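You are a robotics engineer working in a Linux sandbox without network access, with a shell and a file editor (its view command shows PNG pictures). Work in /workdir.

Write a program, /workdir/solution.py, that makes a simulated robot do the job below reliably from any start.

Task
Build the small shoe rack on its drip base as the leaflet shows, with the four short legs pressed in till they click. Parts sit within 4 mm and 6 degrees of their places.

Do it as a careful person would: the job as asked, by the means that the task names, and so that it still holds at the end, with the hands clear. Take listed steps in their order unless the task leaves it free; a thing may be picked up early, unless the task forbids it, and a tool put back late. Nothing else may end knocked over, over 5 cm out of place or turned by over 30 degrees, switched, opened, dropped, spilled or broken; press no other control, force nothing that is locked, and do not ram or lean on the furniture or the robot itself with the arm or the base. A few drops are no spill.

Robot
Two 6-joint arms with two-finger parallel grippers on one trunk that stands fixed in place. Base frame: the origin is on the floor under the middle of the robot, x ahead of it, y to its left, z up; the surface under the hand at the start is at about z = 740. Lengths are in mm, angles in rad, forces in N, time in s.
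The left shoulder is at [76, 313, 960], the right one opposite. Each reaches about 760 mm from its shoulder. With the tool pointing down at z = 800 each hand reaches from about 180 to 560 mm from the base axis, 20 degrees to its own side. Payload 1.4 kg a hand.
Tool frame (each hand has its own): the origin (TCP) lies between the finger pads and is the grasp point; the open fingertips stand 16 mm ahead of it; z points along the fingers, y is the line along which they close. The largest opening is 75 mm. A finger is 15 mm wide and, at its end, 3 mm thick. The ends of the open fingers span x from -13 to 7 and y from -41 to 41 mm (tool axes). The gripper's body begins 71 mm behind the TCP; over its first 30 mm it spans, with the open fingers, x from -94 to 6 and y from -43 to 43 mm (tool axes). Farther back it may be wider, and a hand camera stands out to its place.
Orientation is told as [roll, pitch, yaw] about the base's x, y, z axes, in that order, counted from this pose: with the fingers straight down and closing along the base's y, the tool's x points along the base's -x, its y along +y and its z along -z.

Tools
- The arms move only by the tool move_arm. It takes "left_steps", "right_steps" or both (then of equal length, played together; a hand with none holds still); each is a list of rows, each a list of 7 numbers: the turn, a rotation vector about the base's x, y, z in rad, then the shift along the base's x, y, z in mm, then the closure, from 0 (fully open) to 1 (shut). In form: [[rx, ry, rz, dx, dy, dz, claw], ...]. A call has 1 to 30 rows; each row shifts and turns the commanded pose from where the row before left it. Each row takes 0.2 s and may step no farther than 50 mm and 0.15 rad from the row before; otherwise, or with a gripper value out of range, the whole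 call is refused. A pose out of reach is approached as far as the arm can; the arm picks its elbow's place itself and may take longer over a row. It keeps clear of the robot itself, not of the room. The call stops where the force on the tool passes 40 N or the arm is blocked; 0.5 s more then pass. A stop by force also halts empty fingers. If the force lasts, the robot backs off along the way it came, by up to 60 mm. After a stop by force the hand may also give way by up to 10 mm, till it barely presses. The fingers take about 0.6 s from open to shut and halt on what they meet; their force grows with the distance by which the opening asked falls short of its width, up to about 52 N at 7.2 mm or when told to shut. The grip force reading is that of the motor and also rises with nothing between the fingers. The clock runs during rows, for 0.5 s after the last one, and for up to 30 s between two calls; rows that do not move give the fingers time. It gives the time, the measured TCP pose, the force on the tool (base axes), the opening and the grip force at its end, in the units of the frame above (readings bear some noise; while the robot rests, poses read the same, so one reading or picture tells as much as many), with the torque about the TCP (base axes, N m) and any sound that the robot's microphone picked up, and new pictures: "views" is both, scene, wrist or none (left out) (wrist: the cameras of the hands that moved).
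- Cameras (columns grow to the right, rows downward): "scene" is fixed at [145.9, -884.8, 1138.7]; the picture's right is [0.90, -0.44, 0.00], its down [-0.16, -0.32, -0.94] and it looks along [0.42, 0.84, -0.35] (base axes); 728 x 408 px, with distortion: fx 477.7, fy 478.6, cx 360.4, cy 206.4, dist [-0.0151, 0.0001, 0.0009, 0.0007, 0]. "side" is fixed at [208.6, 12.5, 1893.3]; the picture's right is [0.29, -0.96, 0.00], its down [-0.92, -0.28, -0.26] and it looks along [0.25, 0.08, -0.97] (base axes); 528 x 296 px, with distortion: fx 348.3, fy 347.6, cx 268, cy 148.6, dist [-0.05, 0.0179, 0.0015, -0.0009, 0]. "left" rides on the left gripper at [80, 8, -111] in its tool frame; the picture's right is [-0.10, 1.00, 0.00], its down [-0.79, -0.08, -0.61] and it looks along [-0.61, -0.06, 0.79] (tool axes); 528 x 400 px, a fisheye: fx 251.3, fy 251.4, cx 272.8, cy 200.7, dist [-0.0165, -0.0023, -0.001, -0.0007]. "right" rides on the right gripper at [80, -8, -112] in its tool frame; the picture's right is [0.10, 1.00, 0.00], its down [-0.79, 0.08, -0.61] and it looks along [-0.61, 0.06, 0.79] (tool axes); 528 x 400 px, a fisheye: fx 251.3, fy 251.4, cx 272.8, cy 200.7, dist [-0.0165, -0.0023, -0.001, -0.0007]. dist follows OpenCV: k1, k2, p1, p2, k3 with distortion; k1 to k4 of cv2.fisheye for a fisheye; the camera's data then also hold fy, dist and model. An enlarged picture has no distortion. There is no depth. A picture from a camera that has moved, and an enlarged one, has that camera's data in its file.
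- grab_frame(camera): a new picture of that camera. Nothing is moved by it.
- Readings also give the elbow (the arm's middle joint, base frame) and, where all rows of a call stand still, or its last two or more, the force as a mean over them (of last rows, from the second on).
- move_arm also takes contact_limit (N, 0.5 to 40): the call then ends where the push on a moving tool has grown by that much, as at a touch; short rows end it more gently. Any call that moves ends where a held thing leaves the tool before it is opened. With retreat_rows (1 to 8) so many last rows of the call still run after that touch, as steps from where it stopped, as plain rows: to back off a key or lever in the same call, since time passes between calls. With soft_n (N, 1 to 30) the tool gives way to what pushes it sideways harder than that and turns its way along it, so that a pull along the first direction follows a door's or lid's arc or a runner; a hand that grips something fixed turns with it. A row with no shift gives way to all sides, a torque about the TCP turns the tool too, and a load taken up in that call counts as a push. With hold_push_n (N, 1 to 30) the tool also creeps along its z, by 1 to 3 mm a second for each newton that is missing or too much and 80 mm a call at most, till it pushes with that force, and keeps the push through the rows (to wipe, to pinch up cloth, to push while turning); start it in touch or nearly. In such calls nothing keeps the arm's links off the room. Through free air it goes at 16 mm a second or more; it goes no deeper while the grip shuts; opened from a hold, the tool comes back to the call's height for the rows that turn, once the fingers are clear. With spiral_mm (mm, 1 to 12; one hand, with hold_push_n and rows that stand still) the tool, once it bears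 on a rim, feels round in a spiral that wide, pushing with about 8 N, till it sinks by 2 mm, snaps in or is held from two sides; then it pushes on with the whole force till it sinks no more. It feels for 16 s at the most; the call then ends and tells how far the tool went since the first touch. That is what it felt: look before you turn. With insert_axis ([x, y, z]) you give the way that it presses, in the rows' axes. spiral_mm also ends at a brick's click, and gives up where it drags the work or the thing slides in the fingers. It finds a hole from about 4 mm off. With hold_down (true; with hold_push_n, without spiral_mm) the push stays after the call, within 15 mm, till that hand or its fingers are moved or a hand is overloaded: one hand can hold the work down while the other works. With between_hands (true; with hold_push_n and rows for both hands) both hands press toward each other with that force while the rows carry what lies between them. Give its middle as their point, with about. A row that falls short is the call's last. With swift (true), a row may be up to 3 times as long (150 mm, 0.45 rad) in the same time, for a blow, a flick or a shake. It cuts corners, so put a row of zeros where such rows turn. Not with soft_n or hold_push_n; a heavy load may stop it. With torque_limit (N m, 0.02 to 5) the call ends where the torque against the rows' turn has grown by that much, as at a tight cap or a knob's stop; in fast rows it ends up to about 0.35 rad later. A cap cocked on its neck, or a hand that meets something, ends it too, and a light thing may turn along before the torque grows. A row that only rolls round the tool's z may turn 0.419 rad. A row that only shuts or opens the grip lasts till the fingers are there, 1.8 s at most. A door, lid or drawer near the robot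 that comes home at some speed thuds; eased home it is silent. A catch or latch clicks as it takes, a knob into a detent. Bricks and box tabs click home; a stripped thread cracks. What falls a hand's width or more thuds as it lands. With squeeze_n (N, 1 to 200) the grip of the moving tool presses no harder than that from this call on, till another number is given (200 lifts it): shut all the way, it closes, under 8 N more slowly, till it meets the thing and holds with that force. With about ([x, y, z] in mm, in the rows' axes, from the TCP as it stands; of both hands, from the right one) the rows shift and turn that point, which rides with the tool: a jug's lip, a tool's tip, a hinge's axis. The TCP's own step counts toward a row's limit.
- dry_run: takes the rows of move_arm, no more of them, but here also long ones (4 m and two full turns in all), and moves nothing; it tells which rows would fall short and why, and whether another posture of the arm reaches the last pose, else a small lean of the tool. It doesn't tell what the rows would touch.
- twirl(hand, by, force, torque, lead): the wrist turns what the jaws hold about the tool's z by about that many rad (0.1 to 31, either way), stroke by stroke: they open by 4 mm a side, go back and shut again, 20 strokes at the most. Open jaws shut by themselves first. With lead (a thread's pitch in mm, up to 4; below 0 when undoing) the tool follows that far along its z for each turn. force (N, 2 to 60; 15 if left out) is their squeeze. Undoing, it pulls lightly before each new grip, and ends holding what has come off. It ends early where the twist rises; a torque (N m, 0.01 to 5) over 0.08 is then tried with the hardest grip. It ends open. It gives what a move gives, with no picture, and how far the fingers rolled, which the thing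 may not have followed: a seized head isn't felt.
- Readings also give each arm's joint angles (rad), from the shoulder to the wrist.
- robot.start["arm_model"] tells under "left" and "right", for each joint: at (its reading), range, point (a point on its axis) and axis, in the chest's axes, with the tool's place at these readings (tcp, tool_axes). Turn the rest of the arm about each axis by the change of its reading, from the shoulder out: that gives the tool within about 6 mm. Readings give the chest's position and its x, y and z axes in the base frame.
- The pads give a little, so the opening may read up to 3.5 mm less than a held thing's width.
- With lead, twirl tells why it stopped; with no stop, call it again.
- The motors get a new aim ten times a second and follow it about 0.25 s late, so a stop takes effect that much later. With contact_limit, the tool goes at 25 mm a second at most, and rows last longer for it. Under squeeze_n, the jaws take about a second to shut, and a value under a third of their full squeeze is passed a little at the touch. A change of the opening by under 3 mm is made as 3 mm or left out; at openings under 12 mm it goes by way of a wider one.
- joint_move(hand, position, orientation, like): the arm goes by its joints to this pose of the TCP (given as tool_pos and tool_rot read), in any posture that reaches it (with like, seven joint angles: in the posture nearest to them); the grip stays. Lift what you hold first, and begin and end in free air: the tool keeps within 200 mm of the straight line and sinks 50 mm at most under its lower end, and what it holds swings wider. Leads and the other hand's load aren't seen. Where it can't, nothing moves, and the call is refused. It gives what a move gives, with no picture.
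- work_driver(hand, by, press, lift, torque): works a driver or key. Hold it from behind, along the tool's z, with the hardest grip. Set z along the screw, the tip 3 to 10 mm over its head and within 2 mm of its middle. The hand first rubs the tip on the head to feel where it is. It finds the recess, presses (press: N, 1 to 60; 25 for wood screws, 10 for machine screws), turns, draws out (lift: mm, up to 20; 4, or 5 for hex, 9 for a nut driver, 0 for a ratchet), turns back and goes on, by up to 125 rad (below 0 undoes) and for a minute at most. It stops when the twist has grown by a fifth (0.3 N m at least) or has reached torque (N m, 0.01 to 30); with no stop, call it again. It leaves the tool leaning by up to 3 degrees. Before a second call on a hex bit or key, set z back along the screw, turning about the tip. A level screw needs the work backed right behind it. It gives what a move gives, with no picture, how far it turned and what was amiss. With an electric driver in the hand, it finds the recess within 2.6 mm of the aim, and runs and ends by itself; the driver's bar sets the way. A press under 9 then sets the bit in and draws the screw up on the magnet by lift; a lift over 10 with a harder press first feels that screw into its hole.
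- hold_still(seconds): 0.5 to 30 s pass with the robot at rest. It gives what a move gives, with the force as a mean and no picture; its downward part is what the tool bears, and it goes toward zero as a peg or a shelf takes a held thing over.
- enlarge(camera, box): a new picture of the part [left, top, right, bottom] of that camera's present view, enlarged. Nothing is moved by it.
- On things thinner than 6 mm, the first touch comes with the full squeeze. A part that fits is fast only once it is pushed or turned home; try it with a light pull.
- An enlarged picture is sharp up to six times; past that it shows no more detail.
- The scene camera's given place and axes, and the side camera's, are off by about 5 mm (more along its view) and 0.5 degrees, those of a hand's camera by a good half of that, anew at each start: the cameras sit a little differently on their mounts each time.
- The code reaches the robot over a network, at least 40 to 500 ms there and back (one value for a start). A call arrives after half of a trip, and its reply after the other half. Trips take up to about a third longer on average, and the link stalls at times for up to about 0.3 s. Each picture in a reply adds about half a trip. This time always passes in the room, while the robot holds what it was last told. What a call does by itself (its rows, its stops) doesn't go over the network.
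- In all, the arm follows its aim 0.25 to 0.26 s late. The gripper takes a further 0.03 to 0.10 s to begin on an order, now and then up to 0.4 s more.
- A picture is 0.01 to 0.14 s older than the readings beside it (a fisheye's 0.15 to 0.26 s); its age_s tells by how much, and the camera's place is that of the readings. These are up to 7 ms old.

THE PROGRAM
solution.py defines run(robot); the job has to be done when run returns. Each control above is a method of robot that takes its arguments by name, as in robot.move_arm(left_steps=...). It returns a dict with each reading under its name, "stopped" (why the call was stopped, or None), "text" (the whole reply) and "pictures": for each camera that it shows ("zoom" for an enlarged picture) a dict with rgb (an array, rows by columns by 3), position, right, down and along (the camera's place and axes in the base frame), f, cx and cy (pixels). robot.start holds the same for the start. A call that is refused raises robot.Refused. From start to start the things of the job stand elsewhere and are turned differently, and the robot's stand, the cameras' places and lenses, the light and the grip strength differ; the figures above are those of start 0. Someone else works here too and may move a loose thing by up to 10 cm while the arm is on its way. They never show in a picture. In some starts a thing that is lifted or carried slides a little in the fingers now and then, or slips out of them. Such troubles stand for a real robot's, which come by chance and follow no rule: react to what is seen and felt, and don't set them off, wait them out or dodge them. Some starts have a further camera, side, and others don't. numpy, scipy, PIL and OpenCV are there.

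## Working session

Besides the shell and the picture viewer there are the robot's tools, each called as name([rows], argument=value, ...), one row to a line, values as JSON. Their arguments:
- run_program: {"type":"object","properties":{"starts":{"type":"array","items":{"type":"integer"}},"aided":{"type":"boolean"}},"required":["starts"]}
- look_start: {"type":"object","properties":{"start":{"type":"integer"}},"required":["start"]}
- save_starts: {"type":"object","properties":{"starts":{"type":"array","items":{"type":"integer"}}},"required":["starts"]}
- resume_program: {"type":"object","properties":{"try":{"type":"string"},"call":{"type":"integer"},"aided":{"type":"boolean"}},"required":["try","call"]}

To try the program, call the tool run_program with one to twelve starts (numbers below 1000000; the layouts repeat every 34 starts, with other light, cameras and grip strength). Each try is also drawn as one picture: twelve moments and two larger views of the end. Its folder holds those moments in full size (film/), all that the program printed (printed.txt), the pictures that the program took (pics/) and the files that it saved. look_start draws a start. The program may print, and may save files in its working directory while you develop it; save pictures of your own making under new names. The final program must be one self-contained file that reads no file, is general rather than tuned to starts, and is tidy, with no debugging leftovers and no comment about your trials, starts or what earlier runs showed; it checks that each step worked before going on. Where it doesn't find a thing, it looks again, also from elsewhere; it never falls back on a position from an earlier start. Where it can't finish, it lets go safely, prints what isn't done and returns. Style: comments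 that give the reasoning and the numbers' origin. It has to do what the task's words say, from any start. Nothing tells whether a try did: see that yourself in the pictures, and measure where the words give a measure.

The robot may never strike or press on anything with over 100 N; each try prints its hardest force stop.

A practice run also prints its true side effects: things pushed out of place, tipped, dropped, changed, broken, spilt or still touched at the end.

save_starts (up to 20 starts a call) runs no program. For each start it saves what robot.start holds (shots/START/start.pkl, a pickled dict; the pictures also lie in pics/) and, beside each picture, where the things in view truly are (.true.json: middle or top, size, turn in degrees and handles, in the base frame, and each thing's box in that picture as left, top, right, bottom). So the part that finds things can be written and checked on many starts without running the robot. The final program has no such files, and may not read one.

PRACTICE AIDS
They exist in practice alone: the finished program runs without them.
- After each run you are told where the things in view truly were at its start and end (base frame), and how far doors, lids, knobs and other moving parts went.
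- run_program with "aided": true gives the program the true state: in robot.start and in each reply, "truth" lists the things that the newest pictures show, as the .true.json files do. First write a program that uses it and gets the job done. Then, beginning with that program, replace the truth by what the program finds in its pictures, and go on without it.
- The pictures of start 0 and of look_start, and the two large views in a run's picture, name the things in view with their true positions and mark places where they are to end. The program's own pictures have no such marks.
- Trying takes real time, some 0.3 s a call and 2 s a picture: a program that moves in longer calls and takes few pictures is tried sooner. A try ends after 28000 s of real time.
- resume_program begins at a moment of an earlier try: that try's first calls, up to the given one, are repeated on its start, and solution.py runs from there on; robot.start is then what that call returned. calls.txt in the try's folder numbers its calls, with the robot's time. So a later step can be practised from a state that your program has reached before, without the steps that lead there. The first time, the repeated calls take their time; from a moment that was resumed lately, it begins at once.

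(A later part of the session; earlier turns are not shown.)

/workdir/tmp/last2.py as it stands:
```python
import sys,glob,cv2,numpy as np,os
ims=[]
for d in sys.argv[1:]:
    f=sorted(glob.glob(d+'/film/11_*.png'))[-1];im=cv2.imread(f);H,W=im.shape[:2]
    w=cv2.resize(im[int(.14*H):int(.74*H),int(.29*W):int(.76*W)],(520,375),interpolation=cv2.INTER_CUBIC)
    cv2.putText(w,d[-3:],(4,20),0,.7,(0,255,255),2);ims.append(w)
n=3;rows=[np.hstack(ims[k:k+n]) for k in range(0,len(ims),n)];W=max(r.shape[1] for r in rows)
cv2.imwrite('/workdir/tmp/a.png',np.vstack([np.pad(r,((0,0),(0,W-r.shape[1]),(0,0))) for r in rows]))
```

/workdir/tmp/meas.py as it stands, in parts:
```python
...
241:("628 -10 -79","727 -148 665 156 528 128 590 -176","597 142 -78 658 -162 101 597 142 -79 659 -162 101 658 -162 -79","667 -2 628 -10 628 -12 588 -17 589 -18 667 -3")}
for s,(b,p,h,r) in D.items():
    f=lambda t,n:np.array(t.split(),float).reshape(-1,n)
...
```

View /workdir/tmp/a.png

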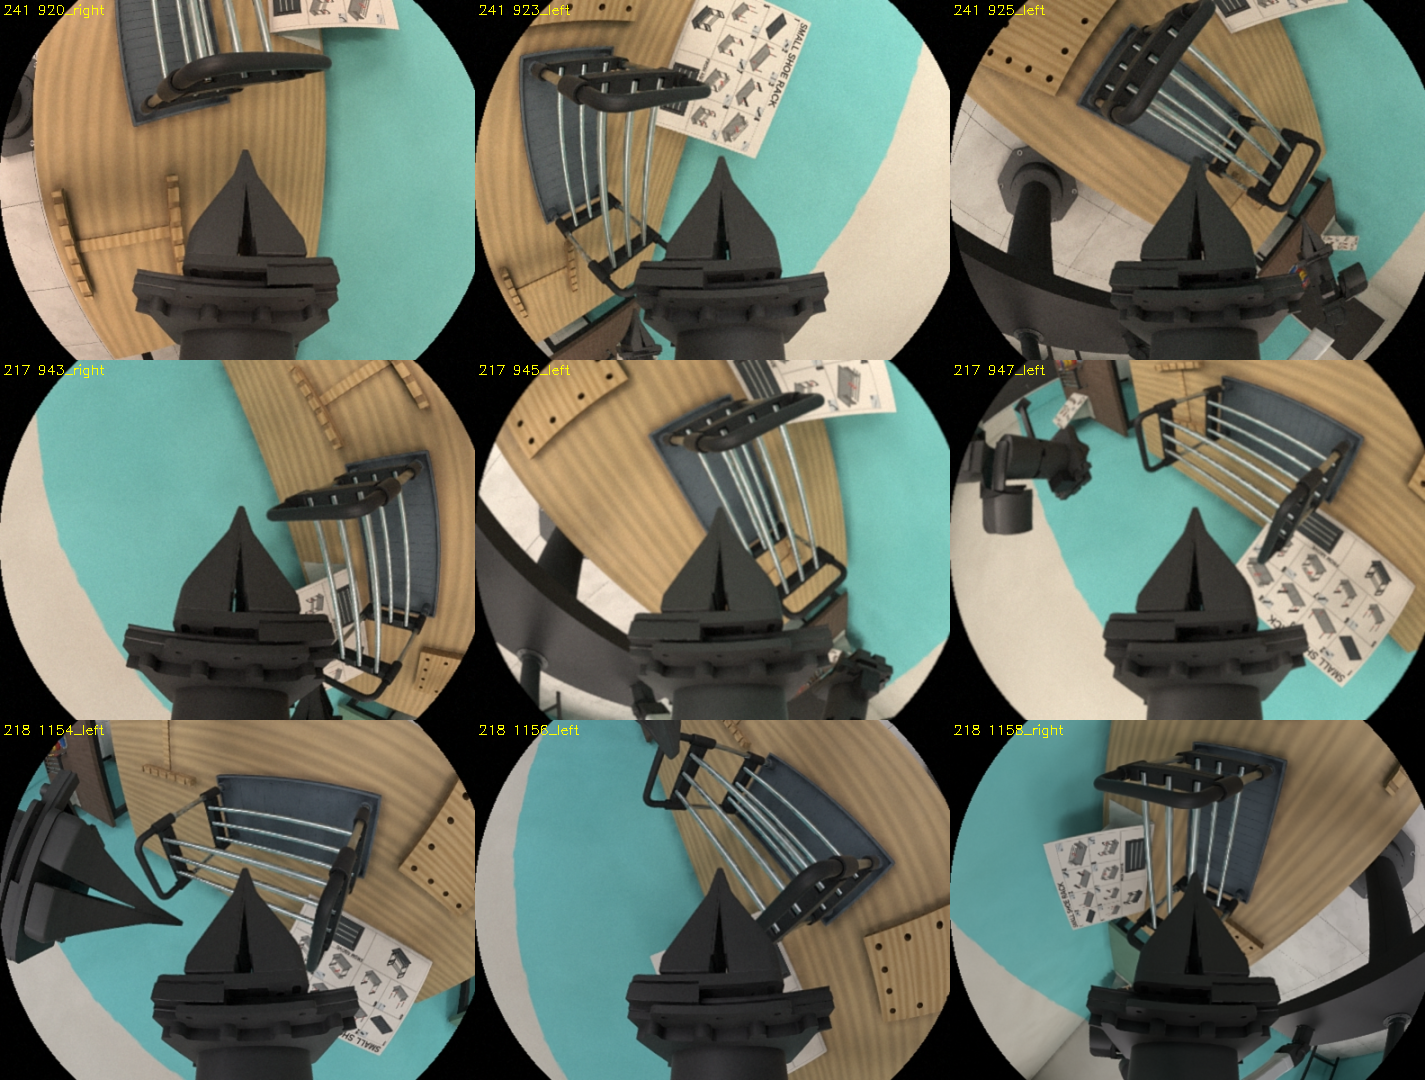

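```bash
cd /workdir; python3 - <<'E'
import glob,cv2,numpy as np,os
def g(d,ns): return [glob.glob(f'runs/{d}/pics/{n:03d}_*.png')[0] for n in ns]
def sheet(fs,n,out,h=200):
    ims=[]
    for f in fs:
        i=cv2.imread(f);i=cv2.resize(i,(int(h*1.32),h),interpolation=cv2.INTER_AREA);cv2.putText(i,f.split('start')[1][:3]+' '+os.path.basename(f)[:-4],(3,14),0,.5,(0,255,255),2);ims.append(i)
    while len(ims)%n: ims.append(0*ims[0])
    cv2.imwrite(out,np.vstack([np.hstack(ims[k:k+n]) for k in range(0,len(ims),n)]))
sheet(g('057_start217',[431,441,450,456,461,467])[:0]+g('057_start217',[441,450,456,461,467])+g('058_start238',[311,316,322,328,333])+g('057_start217',[658,666,672,708,713,715,717,721,730,736])+g('058_start237',[502,510,520,526,530,559,569,576,580,593]),5,'tmp/a.png',245)
E
```

```text
(no output)
```

View /workdir/tmp/a.png

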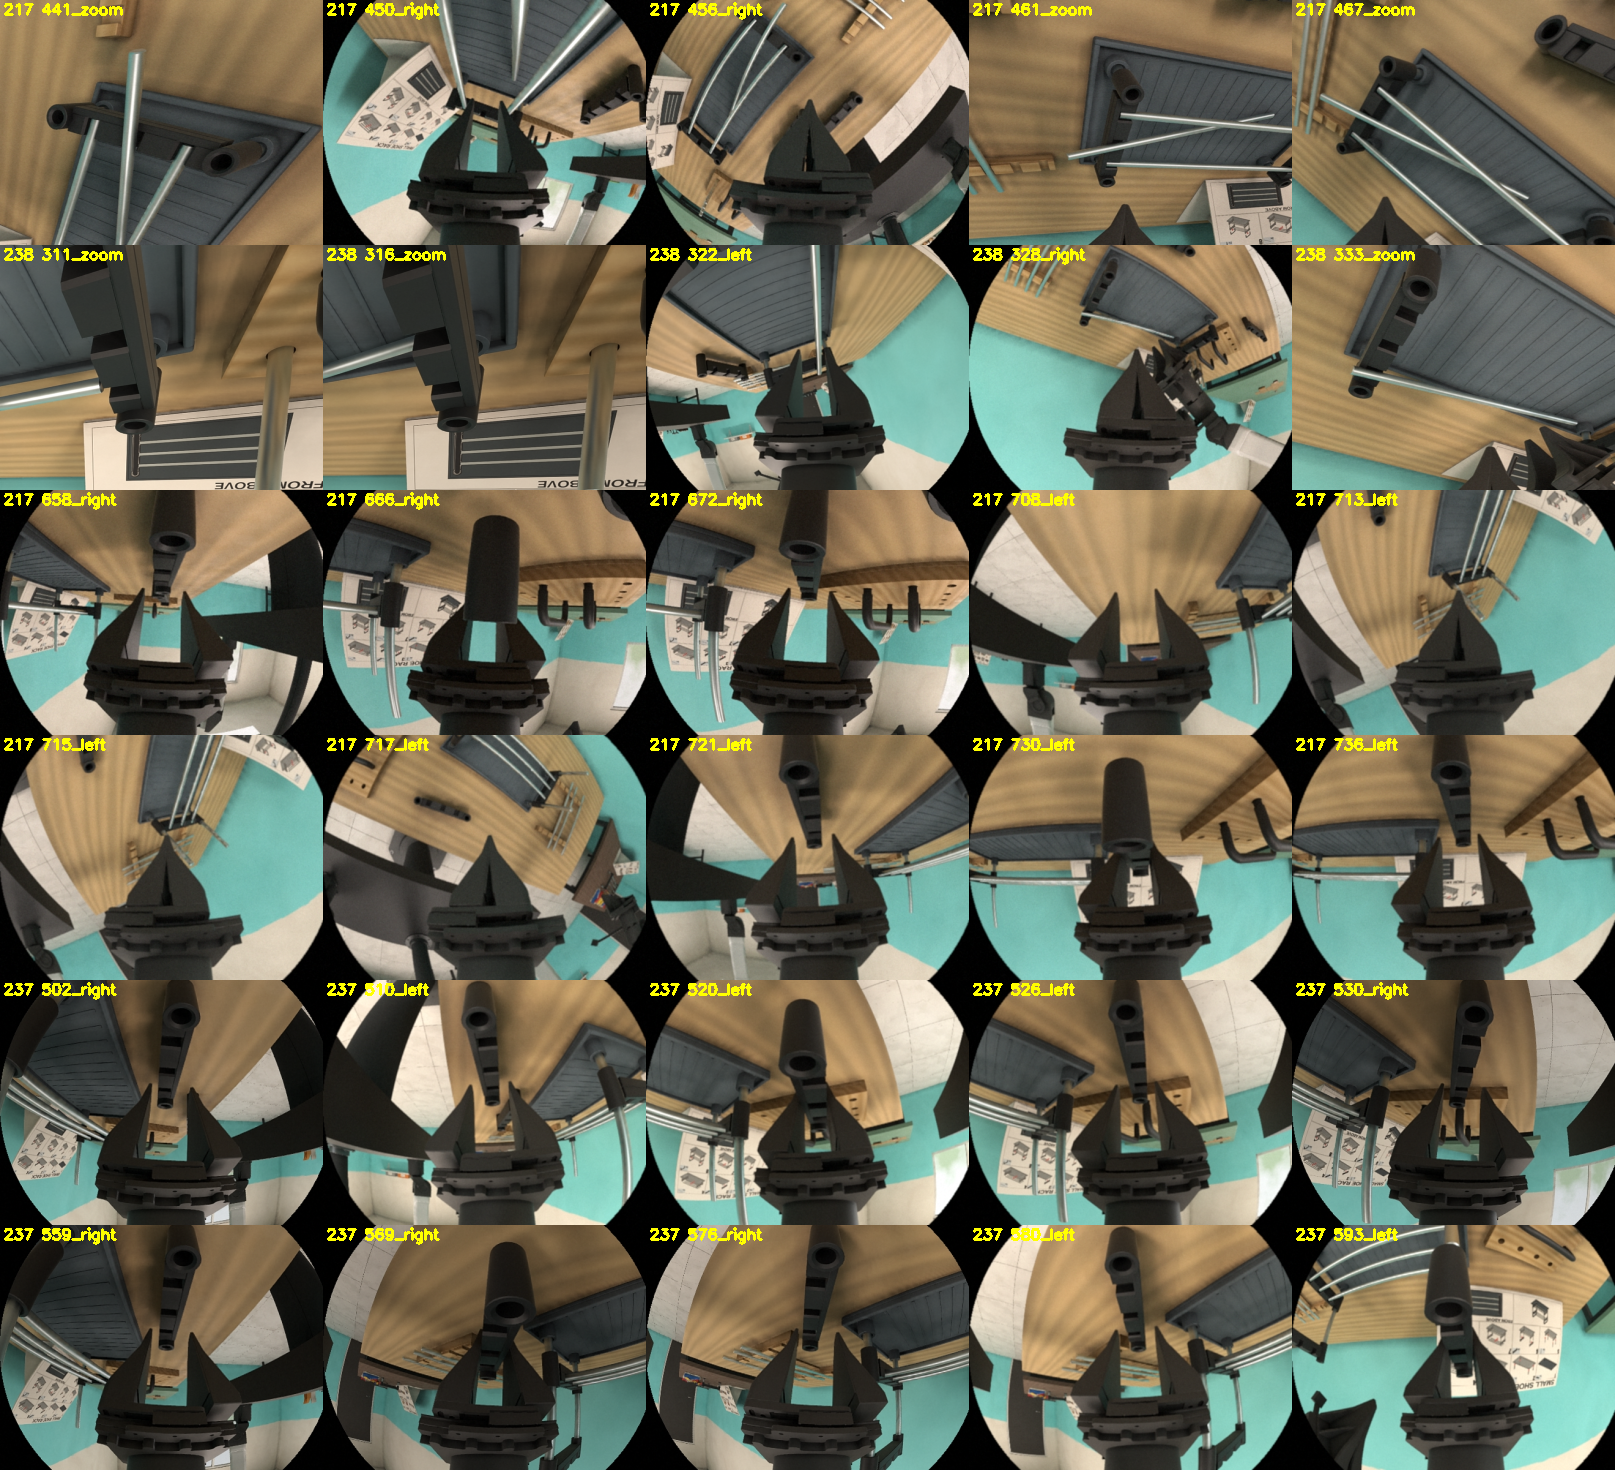

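```bash
cd /workdir; grep -nE "open\(|pickle|truth|imwrite|note_|\bnote\(|TODO|debug|start ?[0-9]+|trial|print\(|^import|^from" solution.py; python3 -m pyflakes solution.py 2>/dev/null; awk 'length>125' solution.py | wc -l; sed -n 1,32p solution.py; cmp solution.py tmp/sol_v17.py && echo same
```

```text
9:import contextlib
10:import functools
11:import itertools
13:import cv2
14:import numpy as np
15:from scipy.ndimage import map_coordinates
16:from scipy.sparse.csgraph import dijkstra
17:from scipy.spatial import ConvexHull
18:from scipy.spatial.distance import cdist
19:from scipy.spatial.transform import Rotation
2707:            push = (14 + length) * along  # the fingertips start 14 mm before the end, and 2 mm off its middle
2892:                    print(f"Trying anew: {new}.")
2937:                    print(f"While leaving: {trouble}.")
2951:            print(f"These parts don't seem to sit right: {', '.join(slot.kind for slot in wrong)}.")
2961:        print(f"The work has stopped: {trouble}. Still to be placed: {', '.join(left) or 'nothing'}.")
0
"""Builds the small shoe rack on its drip base in the leaflet's order: four short legs, pressed in till they
click; two side bars, pockets inward; three rods; four long posts; two side bars; three rods; two handles.

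The arms' readings are off by far more than the sockets' play of 3 to 4 mm, so all is done by sight. The things'
shapes are fitted to the hand cameras' pictures, and each fit also tells where that hand truly is. While one hand
places a part, the other watches from the side. Each step is checked by the grip's width, the click or a look.
After a step that went wrong the hands back off, seek what has moved or fallen, and try in another way.
"""
import contextlib
import functools
import itertools

import cv2
import numpy as np
from scipy.ndimage import map_coordinates
from scipy.sparse.csgraph import dijkstra
from scipy.spatial import ConvexHull
from scipy.spatial.distance import cdist
from scipy.spatial.transform import Rotation


# ------------------------------------------------------------------------------------------------
# Poses: 4 x 4 matrices, in mm and rad. A twist is a small change: [shift, turn] in a thing's axes.
# ------------------------------------------------------------------------------------------------
DEG = np.pi / 180
EX, EY, EZ = np.eye(3)
DOWN = np.diag([-1.0, 1.0, -1.0])  # the tool's axes with the fingers straight down
TABLE = 740.0                      # height of the table top, from the robot's description


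def rot_x(a):
    return np.array([[1, 0, 0], [0, np.cos(a), -np.sin(a)], [0, np.sin(a), np.cos(a)]])
same
```

run_program(starts=[239,240,242,243,244,245,246,247,248,249])

```text
start 239: the program ran to its end; ended at 1644 s after 755 calls; force stops 0; side effects: none; picture: runs/059_start239/film.png
truly, at the start (base frame, mm): drip base middle [512.0, 48.0, 754.0], turned -90.0 degrees; long post middle [551.0, 430.0, 811.0], turned -108.0 degrees; long post middle [537.0, 386.0, 811.0], turned -108.0 degrees; long post middle [523.0, 341.0, 811.0], turned -108.0 degrees; long post middle [509.0, 297.0, 811.0], turned -108.0 degrees; side bar middle [301.0, 145.0, 762.0], turned -175.0 degrees; side bar middle [289.0, -35.0, 762.0], turned -173.0 degrees; shelf rod middle [480.0, -183.0, 763.0], turned -3.0 degrees; shelf rod middle [478.0, -221.0, 763.0], turned -3.0 degrees; shelf rod middle [476.0, -259.0, 763.0], turned -3.0 degrees; side bar middle [386.0, 157.0, 762.0], turned -177.0 degrees; side bar middle [369.0, -23.0, 762.0], turned 6.0 degrees; shelf rod middle [475.0, -297.0, 763.0], turned -3.0 degrees; shelf rod middle [473.0, -335.0, 763.0], turned -3.0 degrees; shelf rod middle [471.0, -373.0, 763.0], turned -3.0 degrees; hoop handle middle [411.0, 402.0, 784.0], turned -18.0 degrees
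truly, at the end (base frame, mm): drip base middle [513.0, 48.0, 754.0], turned -90.0 degrees; long post middle [443.0, -109.0, 877.0], turned -167.0 degrees; long post middle [443.0, 204.0, 877.0], turned -135.0 degrees; long post middle [583.0, -109.0, 877.0], turned -165.0 degrees; long post middle [583.0, 204.0, 877.0], turned -120.0 degrees; side bar middle [512.0, -110.0, 944.0], turned 91.0 degrees; side bar middle [513.0, 204.0, 944.0], turned -90.0 degrees; shelf rod middle [553.0, 46.0, 951.0], turned 90.0 degrees; shelf rod middle [473.0, 48.0, 817.0], turned 90.0 degrees; shelf rod middle [473.0, 48.0, 951.0], turned 90.0 degrees; side bar middle [513.0, 203.0, 810.0], turned -90.0 degrees; side bar middle [513.0, -107.0, 810.0], turned 90.0 degrees; shelf rod middle [513.0, 50.0, 951.0], turned 90.0 degrees; shelf rod middle [553.0, 48.0, 817.0], turned 90.0 degrees; shelf rod middle [513.0, 49.0, 817.0], turned 90.0 degrees; hoop handle middle [513.0, 204.0, 984.0], turned -90.0 degrees
Trying anew: the rod doesn't go in.
Trying anew: the rod doesn't go in.

start 240: the program ran to its end; ended at 1636 s after 666 calls; force stops 0; side effects: none; picture: runs/059_start240/film.png
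truly, at the start (base frame, mm): drip base middle [465.0, -115.0, 754.0], turned -88.0 degrees; long post middle [541.0, 318.0, 811.0], turned -96.0 degrees; long post middle [536.0, 271.0, 811.0], turned -96.0 degrees; long post middle [532.0, 225.0, 811.0], turned -96.0 degrees; long post middle [528.0, 178.0, 811.0], turned -96.0 degrees; side bar middle [222.0, 32.0, 762.0], turned -7.0 degrees; side bar middle [239.0, -324.0, 762.0], turned 174.0 degrees; shelf rod middle [447.0, -380.0, 763.0], turned -2.0 degrees; shelf rod middle [445.0, -418.0, 763.0], turned -2.0 degrees; shelf rod middle [444.0, -456.0, 763.0], turned -2.0 degrees; side bar middle [295.0, -13.0, 762.0], turned 170.0 degrees; side bar middle [314.0, -227.0, 762.0], turned -8.0 degrees; shelf rod middle [442.0, -494.0, 763.0], turned -2.0 degrees; shelf rod middle [440.0, -532.0, 763.0], turned -2.0 degrees; shelf rod middle [439.0, -570.0, 763.0], turned -2.0 degrees; hoop handle middle [410.0, 260.0, 784.0], turned -6.0 degrees
truly, at the end (base frame, mm): drip base middle [466.0, -115.0, 754.0], turned -88.0 degrees; long post middle [392.0, 38.0, 877.0], turned -134.0 degrees; long post middle [400.0, -272.0, 877.0], turned -148.0 degrees; long post middle [532.0, 42.0, 877.0], turned -118.0 degrees; long post middle [540.0, -268.0, 877.0], turned -133.0 degrees; side bar middle [462.0, 40.0, 944.0], turned -89.0 degrees; side bar middle [470.0, -270.0, 944.0], turned 92.0 degrees; shelf rod middle [506.0, -113.0, 817.0], turned 92.0 degrees; shelf rod middle [466.0, -115.0, 817.0], turned 92.0 degrees; shelf rod middle [466.0, -114.0, 951.0], turned 92.0 degrees; side bar middle [470.0, -270.0, 810.0], turned 92.0 degrees; side bar middle [462.0, 40.0, 810.0], turned -88.0 degrees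; shelf rod middle [426.0, -116.0, 951.0], turned 91.0 degrees; shelf rod middle [426.0, -117.0, 817.0], turned 92.0 degrees; shelf rod middle [505.0, -114.0, 951.0], turned 91.0 degrees; hoop handle middle [469.0, -270.0, 984.0], turned -88.0 degrees
Trying anew: the rod doesn't sit in its place.

start 242: the program ran to its end; ended at 2134 s after 833 calls; force stops 0; side effects: none; picture: runs/059_start242/film.png
truly, at the start (base frame, mm): drip base middle [501.0, -18.0, 754.0], turned -88.0 degrees; long post middle [493.0, 399.0, 811.0], turned -73.0 degrees; long post middle [506.0, 355.0, 811.0], turned -73.0 degrees; long post middle [519.0, 310.0, 811.0], turned -73.0 degrees; long post middle [533.0, 265.0, 811.0], turned -73.0 degrees; side bar middle [279.0, 38.0, 762.0], turned 165.0 degrees; side bar middle [300.0, -146.0, 762.0], turned -174.0 degrees; shelf rod middle [517.0, -293.0, 763.0], turned -12.0 degrees; shelf rod middle [509.0, -330.0, 763.0], turned -12.0 degrees; shelf rod middle [501.0, -368.0, 763.0], turned -12.0 degrees; side bar middle [339.0, 49.0, 762.0], turned 180.0 degrees; side bar middle [361.0, -154.0, 762.0], turned -4.0 degrees; shelf rod middle [493.0, -405.0, 763.0], turned -12.0 degrees; shelf rod middle [485.0, -442.0, 763.0], turned -12.0 degrees; shelf rod middle [477.0, -479.0, 763.0], turned -12.0 degrees; hoop handle middle [393.0, 297.0, 784.0], turned 17.0 degrees
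truly, at the end (base frame, mm): drip base middle [502.0, -18.0, 754.0], turned -88.0 degrees; long post middle [577.0, -171.0, 877.0], turned -118.0 degrees; long post middle [427.0, 135.0, 877.0], turned -104.0 degrees; long post middle [437.0, -175.0, 877.0], turned -119.0 degrees; long post middle [567.0, 139.0, 877.0], turned -88.0 degrees; side bar middle [507.0, -173.0, 944.0], turned 92.0 degrees; side bar middle [497.0, 137.0, 944.0], turned -88.0 degrees; shelf rod middle [462.0, -18.0, 817.0], turned 92.0 degrees; shelf rod middle [501.0, -17.0, 817.0], turned 92.0 degrees; shelf rod middle [462.0, -20.0, 951.0], turned 92.0 degrees; side bar middle [497.0, 137.0, 810.0], turned -88.0 degrees; side bar middle [507.0, -173.0, 810.0], turned 92.0 degrees; shelf rod middle [502.0, -17.0, 951.0], turned 92.0 degrees; shelf rod middle [541.0, -18.0, 817.0], turned 92.0 degrees; shelf rod middle [542.0, -18.0, 951.0], turned 92.0 degrees; hoop handle middle [497.0, 137.0, 984.0], turned 92.0 degrees
Trying anew: the leg doesn't go in.
Trying anew: the bar is the other way round.

start 243: the program ran to its end; ended at 1624 s after 724 calls; force stops 0; side effects: none; picture: runs/059_start243/film.png
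truly, at the start (base frame, mm): drip base middle [517.0, -72.0, 754.0], turned -88.0 degrees; long post middle [489.0, 355.0, 811.0], turned -91.0 degrees; long post middle [488.0, 309.0, 811.0], turned -91.0 degrees; long post middle [487.0, 262.0, 811.0], turned -91.0 degrees; long post middle [486.0, 215.0, 811.0], turned -91.0 degrees; side bar middle [269.0, 41.0, 762.0], turned 6.0 degrees; side bar middle [296.0, -151.0, 762.0], turned 6.0 degrees; shelf rod middle [562.0, -341.0, 763.0], turned -18.0 degrees; shelf rod middle [551.0, -377.0, 763.0], turned -18.0 degrees; shelf rod middle [539.0, -413.0, 763.0], turned -18.0 degrees; side bar middle [353.0, 45.0, 762.0], turned -163.0 degrees; side bar middle [366.0, -187.0, 762.0], turned 11.0 degrees; shelf rod middle [527.0, -449.0, 763.0], turned -18.0 degrees; shelf rod middle [516.0, -485.0, 763.0], turned -18.0 degrees; shelf rod middle [504.0, -521.0, 763.0], turned -18.0 degrees; hoop handle middle [362.0, 288.0, 784.0], turned -1.0 degrees
truly, at the end (base frame, mm): drip base middle [518.0, -72.0, 754.0], turned -88.0 degrees; long post middle [442.0, 80.0, 877.0], turned -134.0 degrees; long post middle [582.0, 86.0, 877.0], turned -116.0 degrees; long post middle [454.0, -229.0, 877.0], turned -148.0 degrees; long post middle [594.0, -224.0, 877.0], turned -116.0 degrees; side bar middle [512.0, 83.0, 944.0], turned -88.0 degrees; side bar middle [523.0, -227.0, 944.0], turned 92.0 degrees; shelf rod middle [557.0, -71.0, 951.0], turned 92.0 degrees; shelf rod middle [478.0, -74.0, 817.0], turned 92.0 degrees; shelf rod middle [478.0, -72.0, 951.0], turned 92.0 degrees; side bar middle [524.0, -227.0, 810.0], turned 92.0 degrees; side bar middle [512.0, 83.0, 810.0], turned -88.0 degrees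; shelf rod middle [518.0, -71.0, 951.0], turned 92.0 degrees; shelf rod middle [558.0, -70.0, 817.0], turned 92.0 degrees; shelf rod middle [518.0, -73.0, 817.0], turned 92.0 degrees; hoop handle middle [524.0, -227.0, 984.0], turned -88.0 degrees

start 244: the program ran to its end; ended at 2018 s after 799 calls; force stops 0; side effects: none; picture: runs/059_start244/film.png
truly, at the start (base frame, mm): drip base middle [573.0, -33.0, 754.0], turned 104.0 degrees; long post middle [612.0, 340.0, 811.0], turned -115.0 degrees; long post middle [593.0, 298.0, 811.0], turned -115.0 degrees; long post middle [573.0, 256.0, 811.0], turned -115.0 degrees; long post middle [553.0, 214.0, 811.0], turned -115.0 degrees; side bar middle [375.0, 53.0, 762.0], turned 13.0 degrees; side bar middle [327.0, -188.0, 762.0], turned 177.0 degrees; shelf rod middle [562.0, -280.0, 763.0], turned 2.0 degrees; shelf rod middle [563.0, -318.0, 763.0], turned 2.0 degrees; shelf rod middle [564.0, -356.0, 763.0], turned 2.0 degrees; side bar middle [315.0, 134.0, 762.0], turned -1.0 degrees; side bar middle [371.0, -200.0, 762.0], turned -1.0 degrees; shelf rod middle [565.0, -394.0, 763.0], turned 2.0 degrees; shelf rod middle [566.0, -432.0, 763.0], turned 2.0 degrees; shelf rod middle [567.0, -469.0, 763.0], turned 2.0 degrees; hoop handle middle [470.0, 330.0, 784.0], turned -25.0 degrees
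truly, at the end (base frame, mm): drip base middle [574.0, -33.0, 754.0], turned 104.0 degrees; long post middle [469.0, 101.0, 877.0], turned -134.0 degrees; long post middle [543.0, -201.0, 877.0], turned 164.0 degrees; long post middle [605.0, 134.0, 877.0], turned -135.0 degrees; long post middle [679.0, -168.0, 877.0], turned -136.0 degrees; side bar middle [537.0, 117.0, 810.0], turned -76.0 degrees; side bar middle [611.0, -184.0, 810.0], turned 104.0 degrees; shelf rod middle [574.0, -32.0, 817.0], turned 104.0 degrees; shelf rod middle [612.0, -23.0, 817.0], turned 104.0 degrees; shelf rod middle [573.0, -33.0, 951.0], turned 104.0 degrees; side bar middle [537.0, 117.0, 944.0], turned -77.0 degrees; side bar middle [611.0, -185.0, 944.0], turned 104.0 degrees; shelf rod middle [536.0, -45.0, 951.0], turned 104.0 degrees; shelf rod middle [535.0, -43.0, 817.0], turned 104.0 degrees; shelf rod middle [613.0, -22.0, 951.0], turned 104.0 degrees; hoop handle middle [611.0, -185.0, 984.0], turned 104.0 degrees
Trying anew: the leg slipped out of the fingers.

start 245: the program ran to its end; ended at 2016 s after 853 calls; force stops 0; side effects: none; picture: runs/059_start245/film.png
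truly, at the start (base frame, mm): drip base middle [626.0, 29.0, 754.0], turned 84.0 degrees; long post middle [607.0, 430.0, 811.0], turned -81.0 degrees; long post middle [614.0, 384.0, 811.0], turned -81.0 degrees; long post middle [621.0, 338.0, 811.0], turned -81.0 degrees; long post middle [629.0, 292.0, 811.0], turned -81.0 degrees; side bar middle [459.0, 35.0, 762.0], turned -9.0 degrees; side bar middle [317.0, -106.0, 762.0], turned 168.0 degrees; shelf rod middle [530.0, -274.0, 763.0], turned 12.0 degrees; shelf rod middle [538.0, -311.0, 763.0], turned 12.0 degrees; shelf rod middle [546.0, -349.0, 763.0], turned 12.0 degrees; side bar middle [371.0, 253.0, 762.0], turned -180.0 degrees; side bar middle [392.0, -88.0, 762.0], turned 12.0 degrees; shelf rod middle [554.0, -386.0, 763.0], turned 12.0 degrees; shelf rod middle [561.0, -423.0, 763.0], turned 12.0 degrees; shelf rod middle [569.0, -460.0, 763.0], turned 12.0 degrees; hoop handle middle [494.0, 342.0, 784.0], turned 9.0 degrees
truly, at the end (base frame, mm): drip base middle [627.0, 29.0, 754.0], turned 84.0 degrees; long post middle [681.0, -133.0, 877.0], turned 174.0 degrees; long post middle [712.0, 176.0, 877.0], turned -96.0 degrees; long post middle [542.0, -118.0, 877.0], turned -126.0 degrees; long post middle [573.0, 190.0, 877.0], turned -96.0 degrees; side bar middle [612.0, -126.0, 944.0], turned 84.0 degrees; side bar middle [642.0, 183.0, 810.0], turned -96.0 degrees; shelf rod middle [666.0, 25.0, 817.0], turned 84.0 degrees; shelf rod middle [627.0, 30.0, 817.0], turned 84.0 degrees; shelf rod middle [627.0, 27.0, 951.0], turned 84.0 degrees; side bar middle [612.0, -126.0, 810.0], turned 84.0 degrees; side bar middle [643.0, 183.0, 944.0], turned -96.0 degrees; shelf rod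 middle [588.0, 33.0, 951.0], turned 84.0 degrees; shelf rod middle [588.0, 34.0, 817.0], turned 84.0 degrees; shelf rod middle [667.0, 26.0, 951.0], turned 84.0 degrees; hoop handle middle [643.0, 183.0, 984.0], turned 84.0 degrees
Trying anew: the rod doesn't sit in its place.

start 246: the program ran to its end; ended at 1433 s after 641 calls; force stops 0; side effects: none; picture: runs/059_start246/film.png
truly, at the start (base frame, mm): drip base middle [437.0, 27.0, 754.0], turned 90.0 degrees; long post middle [547.0, 464.0, 811.0], turned -90.0 degrees; long post middle [547.0, 417.0, 811.0], turned -90.0 degrees; long post middle [547.0, 370.0, 811.0], turned -90.0 degrees; long post middle [546.0, 324.0, 811.0], turned -90.0 degrees; side bar middle [278.0, 167.0, 762.0], turned 159.0 degrees; side bar middle [225.0, -42.0, 762.0], turned 178.0 degrees; shelf rod middle [387.0, -206.0, 763.0], turned -10.0 degrees; shelf rod middle [381.0, -244.0, 763.0], turned -10.0 degrees; shelf rod middle [374.0, -281.0, 763.0], turned -10.0 degrees; side bar middle [459.0, 250.0, 762.0], turned -91.0 degrees; side bar middle [289.0, -25.0, 762.0], turned -4.0 degrees; shelf rod middle [367.0, -318.0, 763.0], turned -10.0 degrees; shelf rod middle [361.0, -356.0, 763.0], turned -10.0 degrees; shelf rod middle [354.0, -393.0, 763.0], turned -10.0 degrees; hoop handle middle [422.0, 394.0, 784.0], turned 0.0 degrees
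truly, at the end (base frame, mm): drip base middle [438.0, 27.0, 754.0], turned 90.0 degrees; long post middle [367.0, 182.0, 877.0], turned -120.0 degrees; long post middle [508.0, -128.0, 877.0], turned -150.0 degrees; long post middle [368.0, -128.0, 877.0], turned -165.0 degrees; long post middle [507.0, 183.0, 877.0], turned -104.0 degrees; side bar middle [438.0, -128.0, 810.0], turned 90.0 degrees; side bar middle [437.0, 183.0, 944.0], turned -90.0 degrees; shelf rod middle [438.0, 28.0, 817.0], turned 90.0 degrees; shelf rod middle [478.0, 29.0, 817.0], turned 90.0 degrees; shelf rod middle [438.0, 27.0, 951.0], turned 90.0 degrees; side bar middle [437.0, 182.0, 810.0], turned -90.0 degrees; side bar middle [439.0, -128.0, 944.0], turned 90.0 degrees; shelf rod middle [398.0, 26.0, 951.0], turned 90.0 degrees; shelf rod middle [398.0, 26.0, 817.0], turned 90.0 degrees; shelf rod middle [478.0, 27.0, 951.0], turned 90.0 degrees; hoop handle middle [437.0, 183.0, 984.0], turned -90.0 degrees

start 247: the program ran to its end; ended at 1841 s after 703 calls; force stops 0; side effects: none; picture: runs/059_start247/film.png
truly, at the start (base frame, mm): drip base middle [584.0, 23.0, 754.0], turned -91.0 degrees; long post middle [697.0, 423.0, 811.0], turned -90.0 degrees; long post middle [697.0, 376.0, 811.0], turned -90.0 degrees; long post middle [697.0, 329.0, 811.0], turned -90.0 degrees; long post middle [697.0, 283.0, 811.0], turned -90.0 degrees; side bar middle [341.0, 227.0, 762.0], turned 4.0 degrees; side bar middle [331.0, -37.0, 762.0], turned -168.0 degrees; shelf rod middle [481.0, -237.0, 763.0], turned 6.0 degrees; shelf rod middle [485.0, -275.0, 763.0], turned 6.0 degrees; shelf rod middle [489.0, -313.0, 763.0], turned 6.0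 degrees; side bar middle [388.0, 174.0, 762.0], turned 178.0 degrees; side bar middle [401.0, -55.0, 762.0], turned -5.0 degrees; shelf rod middle [494.0, -350.0, 763.0], turned 6.0 degrees; shelf rod middle [498.0, -388.0, 763.0], turned 6.0 degrees; shelf rod middle [502.0, -426.0, 763.0], turned 6.0 degrees; hoop handle middle [572.0, 352.0, 784.0], turned 0.0 degrees
truly, at the end (base frame, mm): drip base middle [585.0, 23.0, 754.0], turned -91.0 degrees; long post middle [652.0, -134.0, 877.0], turned -90.0 degrees; long post middle [512.0, -131.0, 877.0], turned -136.0 degrees; long post middle [658.0, 177.0, 877.0], turned -105.0 degrees; long post middle [518.0, 179.0, 877.0], turned -105.0 degrees; side bar middle [582.0, -132.0, 944.0], turned 89.0 degrees; side bar middle [588.0, 178.0, 810.0], turned -91.0 degrees; shelf rod middle [585.0, 22.0, 817.0], turned 89.0 degrees; shelf rod middle [625.0, 23.0, 817.0], turned 89.0 degrees; shelf rod middle [585.0, 24.0, 951.0], turned 89.0 degrees; side bar middle [582.0, -132.0, 810.0], turned 89.0 degrees; side bar middle [588.0, 178.0, 944.0], turned -91.0 degrees; shelf rod middle [546.0, 25.0, 951.0], turned 89.0 degrees; shelf rod middle [545.0, 24.0, 817.0], turned 89.0 degrees; shelf rod middle [625.0, 24.0, 951.0], turned 89.0 degrees; hoop handle middle [588.0, 178.0, 984.0], turned -91.0 degrees

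start 248: the program ran to its end; ended at 1651 s after 712 calls; force stops 0; side effects: none; picture: runs/059_start248/film.png
truly, at the start (base frame, mm): drip base middle [532.0, -26.0, 754.0], turned -96.0 degrees; long post middle [549.0, 406.0, 811.0], turned -80.0 degrees; long post middle [557.0, 360.0, 811.0], turned -80.0 degrees; long post middle [565.0, 314.0, 811.0], turned -80.0 degrees; long post middle [573.0, 268.0, 811.0], turned -80.0 degrees; side bar middle [306.0, 14.0, 762.0], turned -1.0 degrees; side bar middle [290.0, -195.0, 762.0], turned -172.0 degrees; shelf rod middle [544.0, -290.0, 763.0], turned 0.0 degrees; shelf rod middle [544.0, -328.0, 763.0], turned 0.0 degrees; shelf rod middle [544.0, -366.0, 763.0], turned 0.0 degrees; side bar middle [357.0, 78.0, 762.0], turned 174.0 degrees; side bar middle [362.0, -125.0, 762.0], turned -11.0 degrees; shelf rod middle [544.0, -404.0, 763.0], turned 0.0 degrees; shelf rod middle [543.0, -442.0, 763.0], turned 0.0 degrees; shelf rod middle [543.0, -480.0, 763.0], turned 0.0 degrees; hoop handle middle [438.0, 316.0, 784.0], turned 10.0 degrees
truly, at the end (base frame, mm): drip base middle [533.0, -26.0, 754.0], turned -96.0 degrees; long post middle [588.0, -188.0, 877.0], turned -110.0 degrees; long post middle [478.0, 135.0, 877.0], turned -110.0 degrees; long post middle [448.0, -174.0, 877.0], turned -126.0 degrees; long post middle [617.0, 121.0, 877.0], turned -95.0 degrees; side bar middle [548.0, 128.0, 944.0], turned -96.0 degrees; side bar middle [548.0, 128.0, 810.0], turned -96.0 degrees; shelf rod middle [572.0, -31.0, 817.0], turned 84.0 degrees; shelf rod middle [533.0, -26.0, 817.0], turned 84.0 degrees; shelf rod middle [533.0, -28.0, 951.0], turned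 84.0 degrees; side bar middle [518.0, -181.0, 810.0], turned 84.0 degrees; side bar middle [518.0, -181.0, 944.0], turned 85.0 degrees; shelf rod middle [493.0, -24.0, 951.0], turned 84.0 degrees; shelf rod middle [493.0, -24.0, 817.0], turned 84.0 degrees; shelf rod middle [572.0, -29.0, 951.0], turned 85.0 degrees; hoop handle middle [548.0, 128.0, 984.0], turned 84.0 degrees

start 249: the program ran to its end; ended at 1471 s after 663 calls; force stops 0; side effects: none; picture: runs/059_start249/film.png
truly, at the start (base frame, mm): drip base middle [495.0, -71.0, 754.0], turned -85.0 degrees; long post middle [545.0, 424.0, 811.0], turned -67.0 degrees; long post middle [563.0, 381.0, 811.0], turned -67.0 degrees; long post middle [581.0, 338.0, 811.0], turned -67.0 degrees; long post middle [599.0, 295.0, 811.0], turned -67.0 degrees; side bar middle [309.0, 51.0, 762.0], turned -178.0 degrees; side bar middle [302.0, -154.0, 762.0], turned 174.0 degrees; shelf rod middle [452.0, -321.0, 763.0], turned 4.0 degrees; shelf rod middle [455.0, -358.0, 763.0], turned 4.0 degrees; shelf rod middle [457.0, -396.0, 763.0], turned 4.0 degrees; side bar middle [483.0, 151.0, 762.0], turned 95.0 degrees; side bar middle [354.0, -138.0, 762.0], turned -1.0 degrees; shelf rod middle [460.0, -434.0, 763.0], turned 4.0 degrees; shelf rod middle [463.0, -472.0, 763.0], turned 4.0 degrees; shelf rod middle [466.0, -510.0, 763.0], turned 4.0 degrees; hoop handle middle [457.0, 311.0, 784.0], turned 23.0 degrees
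truly, at the end (base frame, mm): drip base middle [495.0, -71.0, 754.0], turned -85.0 degrees; long post middle [578.0, -220.0, 877.0], turned -99.0 degrees; long post middle [552.0, 89.0, 877.0], turned -100.0 degrees; long post middle [438.0, -231.0, 877.0], turned -131.0 degrees; long post middle [413.0, 77.0, 877.0], turned -100.0 degrees; side bar middle [508.0, -225.0, 944.0], turned 95.0 degrees; side bar middle [483.0, 83.0, 944.0], turned -85.0 degrees; shelf rod middle [535.0, -68.0, 817.0], turned 95.0 degrees; shelf rod middle [495.0, -71.0, 817.0], turned 95.0 degrees; shelf rod middle [496.0, -72.0, 951.0], turned 95.0 degrees; side bar middle [508.0, -226.0, 810.0], turned 95.0 degrees; side bar middle [483.0, 83.0, 810.0], turned -85.0 degrees; shelf rod middle [456.0, -74.0, 951.0], turned 95.0 degrees; shelf rod middle [456.0, -75.0, 817.0], turned 95.0 degrees; shelf rod middle [535.0, -67.0, 951.0], turned 95.0 degrees; hoop handle middle [508.0, -225.0, 984.0], turned -85.0 degrees
```

```bash
cd /workdir; python3 - <<'E'
import re
s=open('tmp/meas.py').read()
new='''D={
239:("513 48 -90","443 -109 443 204 583 -109 583 204","512 -110 91 513 204 -90 513 203 -90 513 -107 90 513 204 -90","553 46 473 48 473 48 513 50 553 48 513 49"),
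240:("466 -115 -88","392 38 400 -272 532 42 540 -268","462 40 -89 470 -270 92 470 -270 92 462 40 -88 469 -270 -88","506 -113 466 -115 466 -114 426 -116 426 -117 505 -114"),
242:("502 -18 -88","577 -171 427 135 437 -175 567 139","507 -173 92 497 137 -88 497 137 -88 507 -173 92 497 137 92","462 -18 501 -17 462 -20 502 -17 541 -18 542 -18"),
243:("518 -72 -88","442 80 582 86 454 -229 594 -224","512 83 -88 523 -227 92 524 -227 92 512 83 -88 524 -227 -88","557 -71 478 -74 478 -72 518 -71 558 -70 518 -73"),
244:("574 -33 104","469 101 543 -201 605 134 679 -168","537 117 -76 611 -184 104 537 117 -77 611 -185 104 611 -185 104","574 -32 612 -23 573 -33 536 -45 535 -43 613 -22"),
245:("627 29 84","681 -133 712 176 542 -118 573 190","612 -126 84 642 183 -96 612 -126 84 643 183 -96 643 183 84","666 25 627 30 627 27 588 33 588 34 667 26"),
246:("438 27 90","367 182 508 -128 368 -128 507 183","438 -128 90 437 183 -90 437 182 -90 439 -128 90 437 183 -90","438 28 478 29 438 27 398 26 398 26 478 27"),
247:("585 23 -91","652 -134 512 -131 658 177 518 179","582 -132 89 588 178 -91 582 -132 89 588 178 -91 588 178 -91","585 22 625 23 585 24 546 25 545 24 625 24"),
248:("533 -26 -96","588 -188 478 135 448 -174 617 121","548 128 -96 548 128 -96 518 -181 84 518 -181 85 548 128 84","572 -31 533 -26 533 -28 493 -24 493 -24 572 -29"),
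249:("495 -71 -85","578 -220 552 89 438 -231 413 77","508 -225 95 483 83 -85 508 -226 95 483 83 -85 508 -225 -85","535 -68 495 -71 496 -72 456 -74 456 -75 535 -67")}
'''
exec(s[:s.index('D={')]+new+s[s.index('for s,(b'):])
E
python3 tmp/last2.py runs/059_start2* runs/059_start249 runs/059_start249; cmp solution.py runs/059_start249/solution.py && echo same; grep -l "Trying" runs/05[789]_*/printed.txt | wc -l; cat runs/05[789]_*/printed.txt | sort | uniq -c | sort -rn
```

```text
239 posts 2.0 bars/handle 3.2 rods 2.0 turn 1
240 posts 1.5 bars/handle 2.4 rods 1.1 turn 1
242 posts 0.7 bars/handle 0.4 rods 1.7 turn 0
243 posts 0.9 bars/handle 0.6 rods 1.4 turn 0
244 posts 1.6 bars/handle 1.7 rods 2.5 turn 1
245 posts 0.8 bars/handle 1.5 rods 2.0 turn 0
246 posts 1.4 bars/handle 1.4 rods 2.0 turn 0
247 posts 0.9 bars/handle 0.3 rods 1.7 turn 0
248 posts 1.8 bars/handle 1.5 rods 2.2 turn 1
249 posts 1.3 bars/handle 1.6 rods 1.4 turn 0
same
16
     12 Trying anew: the rod doesn't go in.
      4 Trying anew: the rod doesn't sit in its place.
      3 Trying anew: the bar stands elsewhere than it seemed.
      3 Trying anew: the bar is the other way round.
      2 Trying anew: the rod isn't where it was.
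      2 Trying anew: the leg hasn't clicked.
      2 Trying anew: a rod's end isn't in its pocket.
      1 Trying anew: the leg slipped out of the fingers.
      1 Trying anew: the leg doesn't go in.
      1 Trying anew: the bar isn't where it was.
      1 Trying anew: something is in the left hand's way.
```

View /workdir/tmp/a.png

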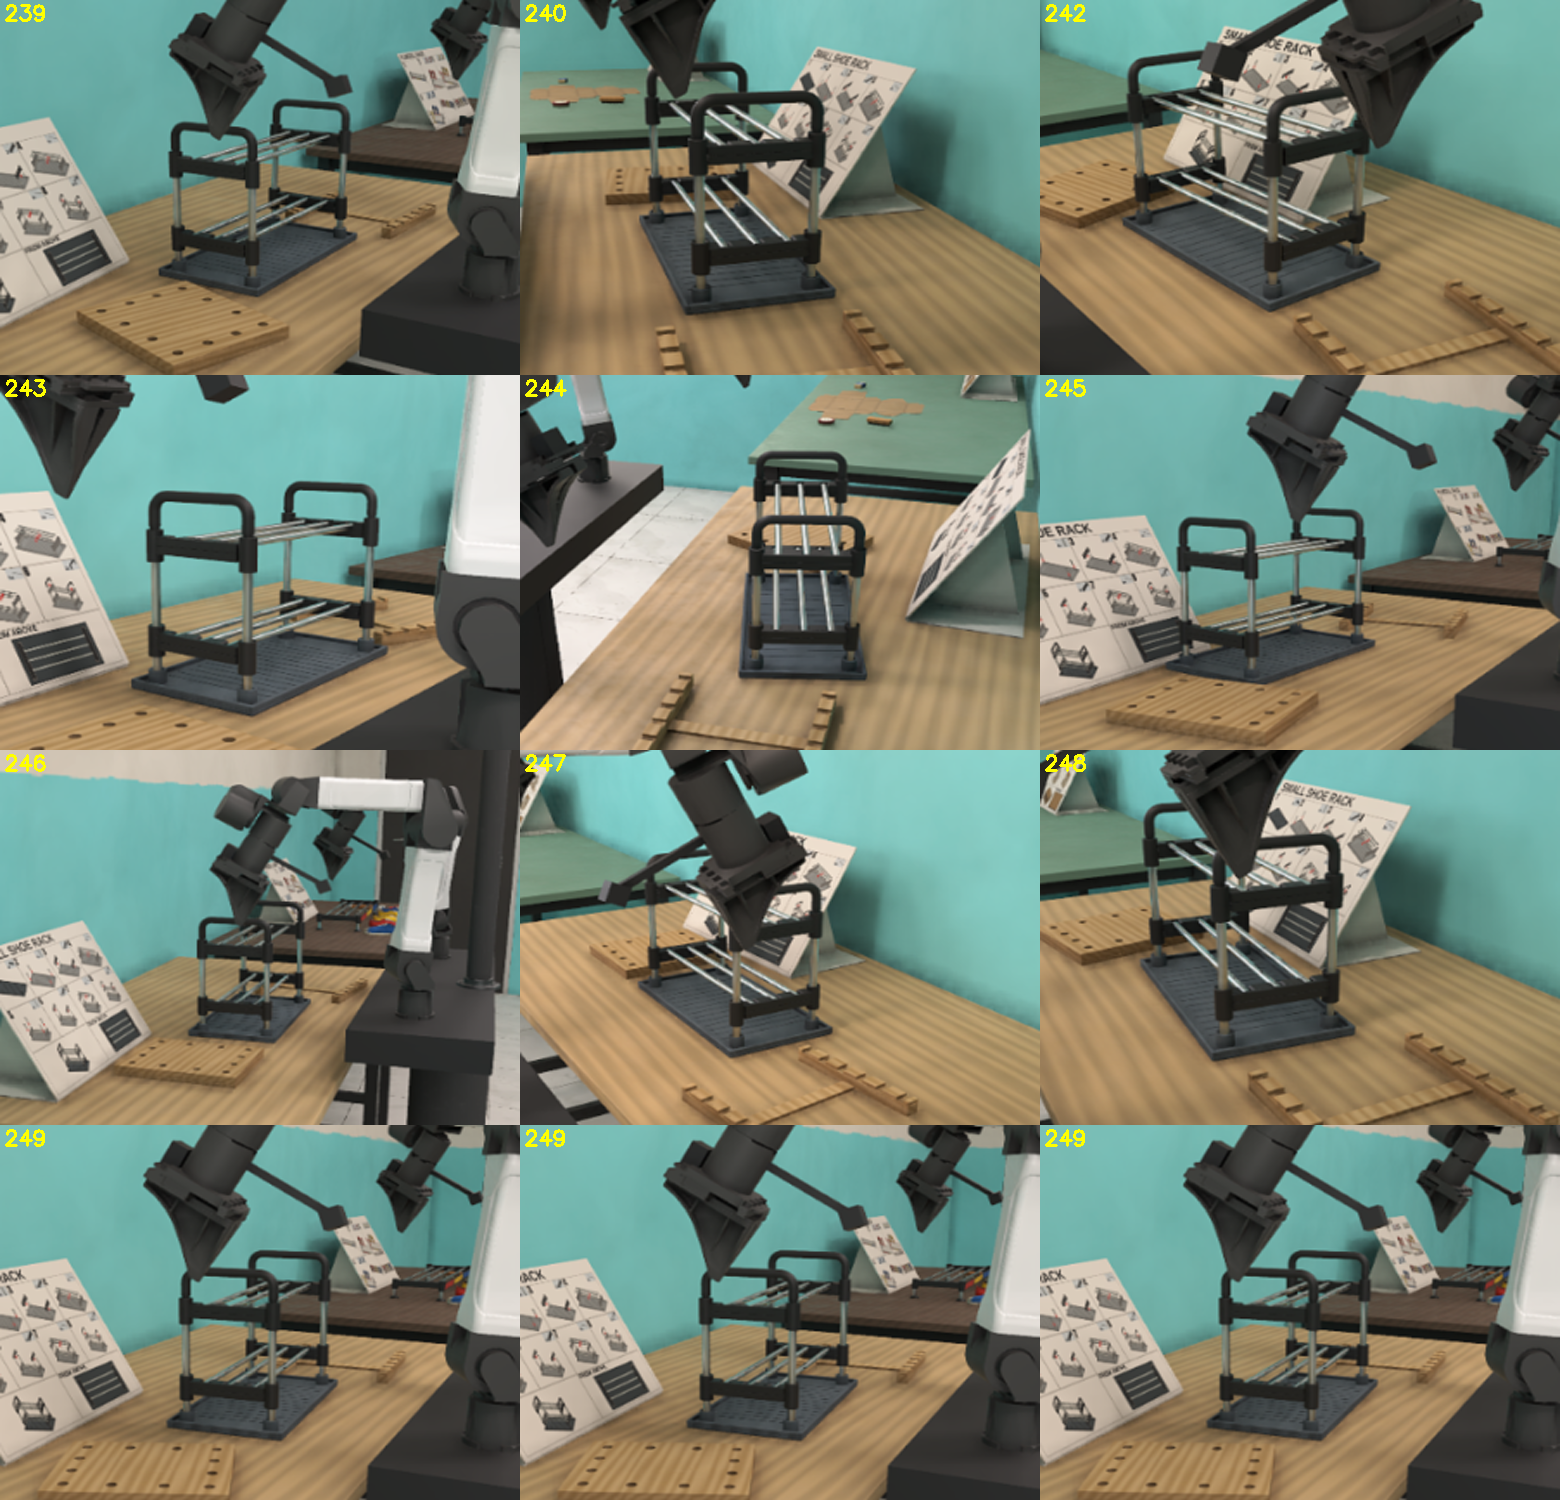

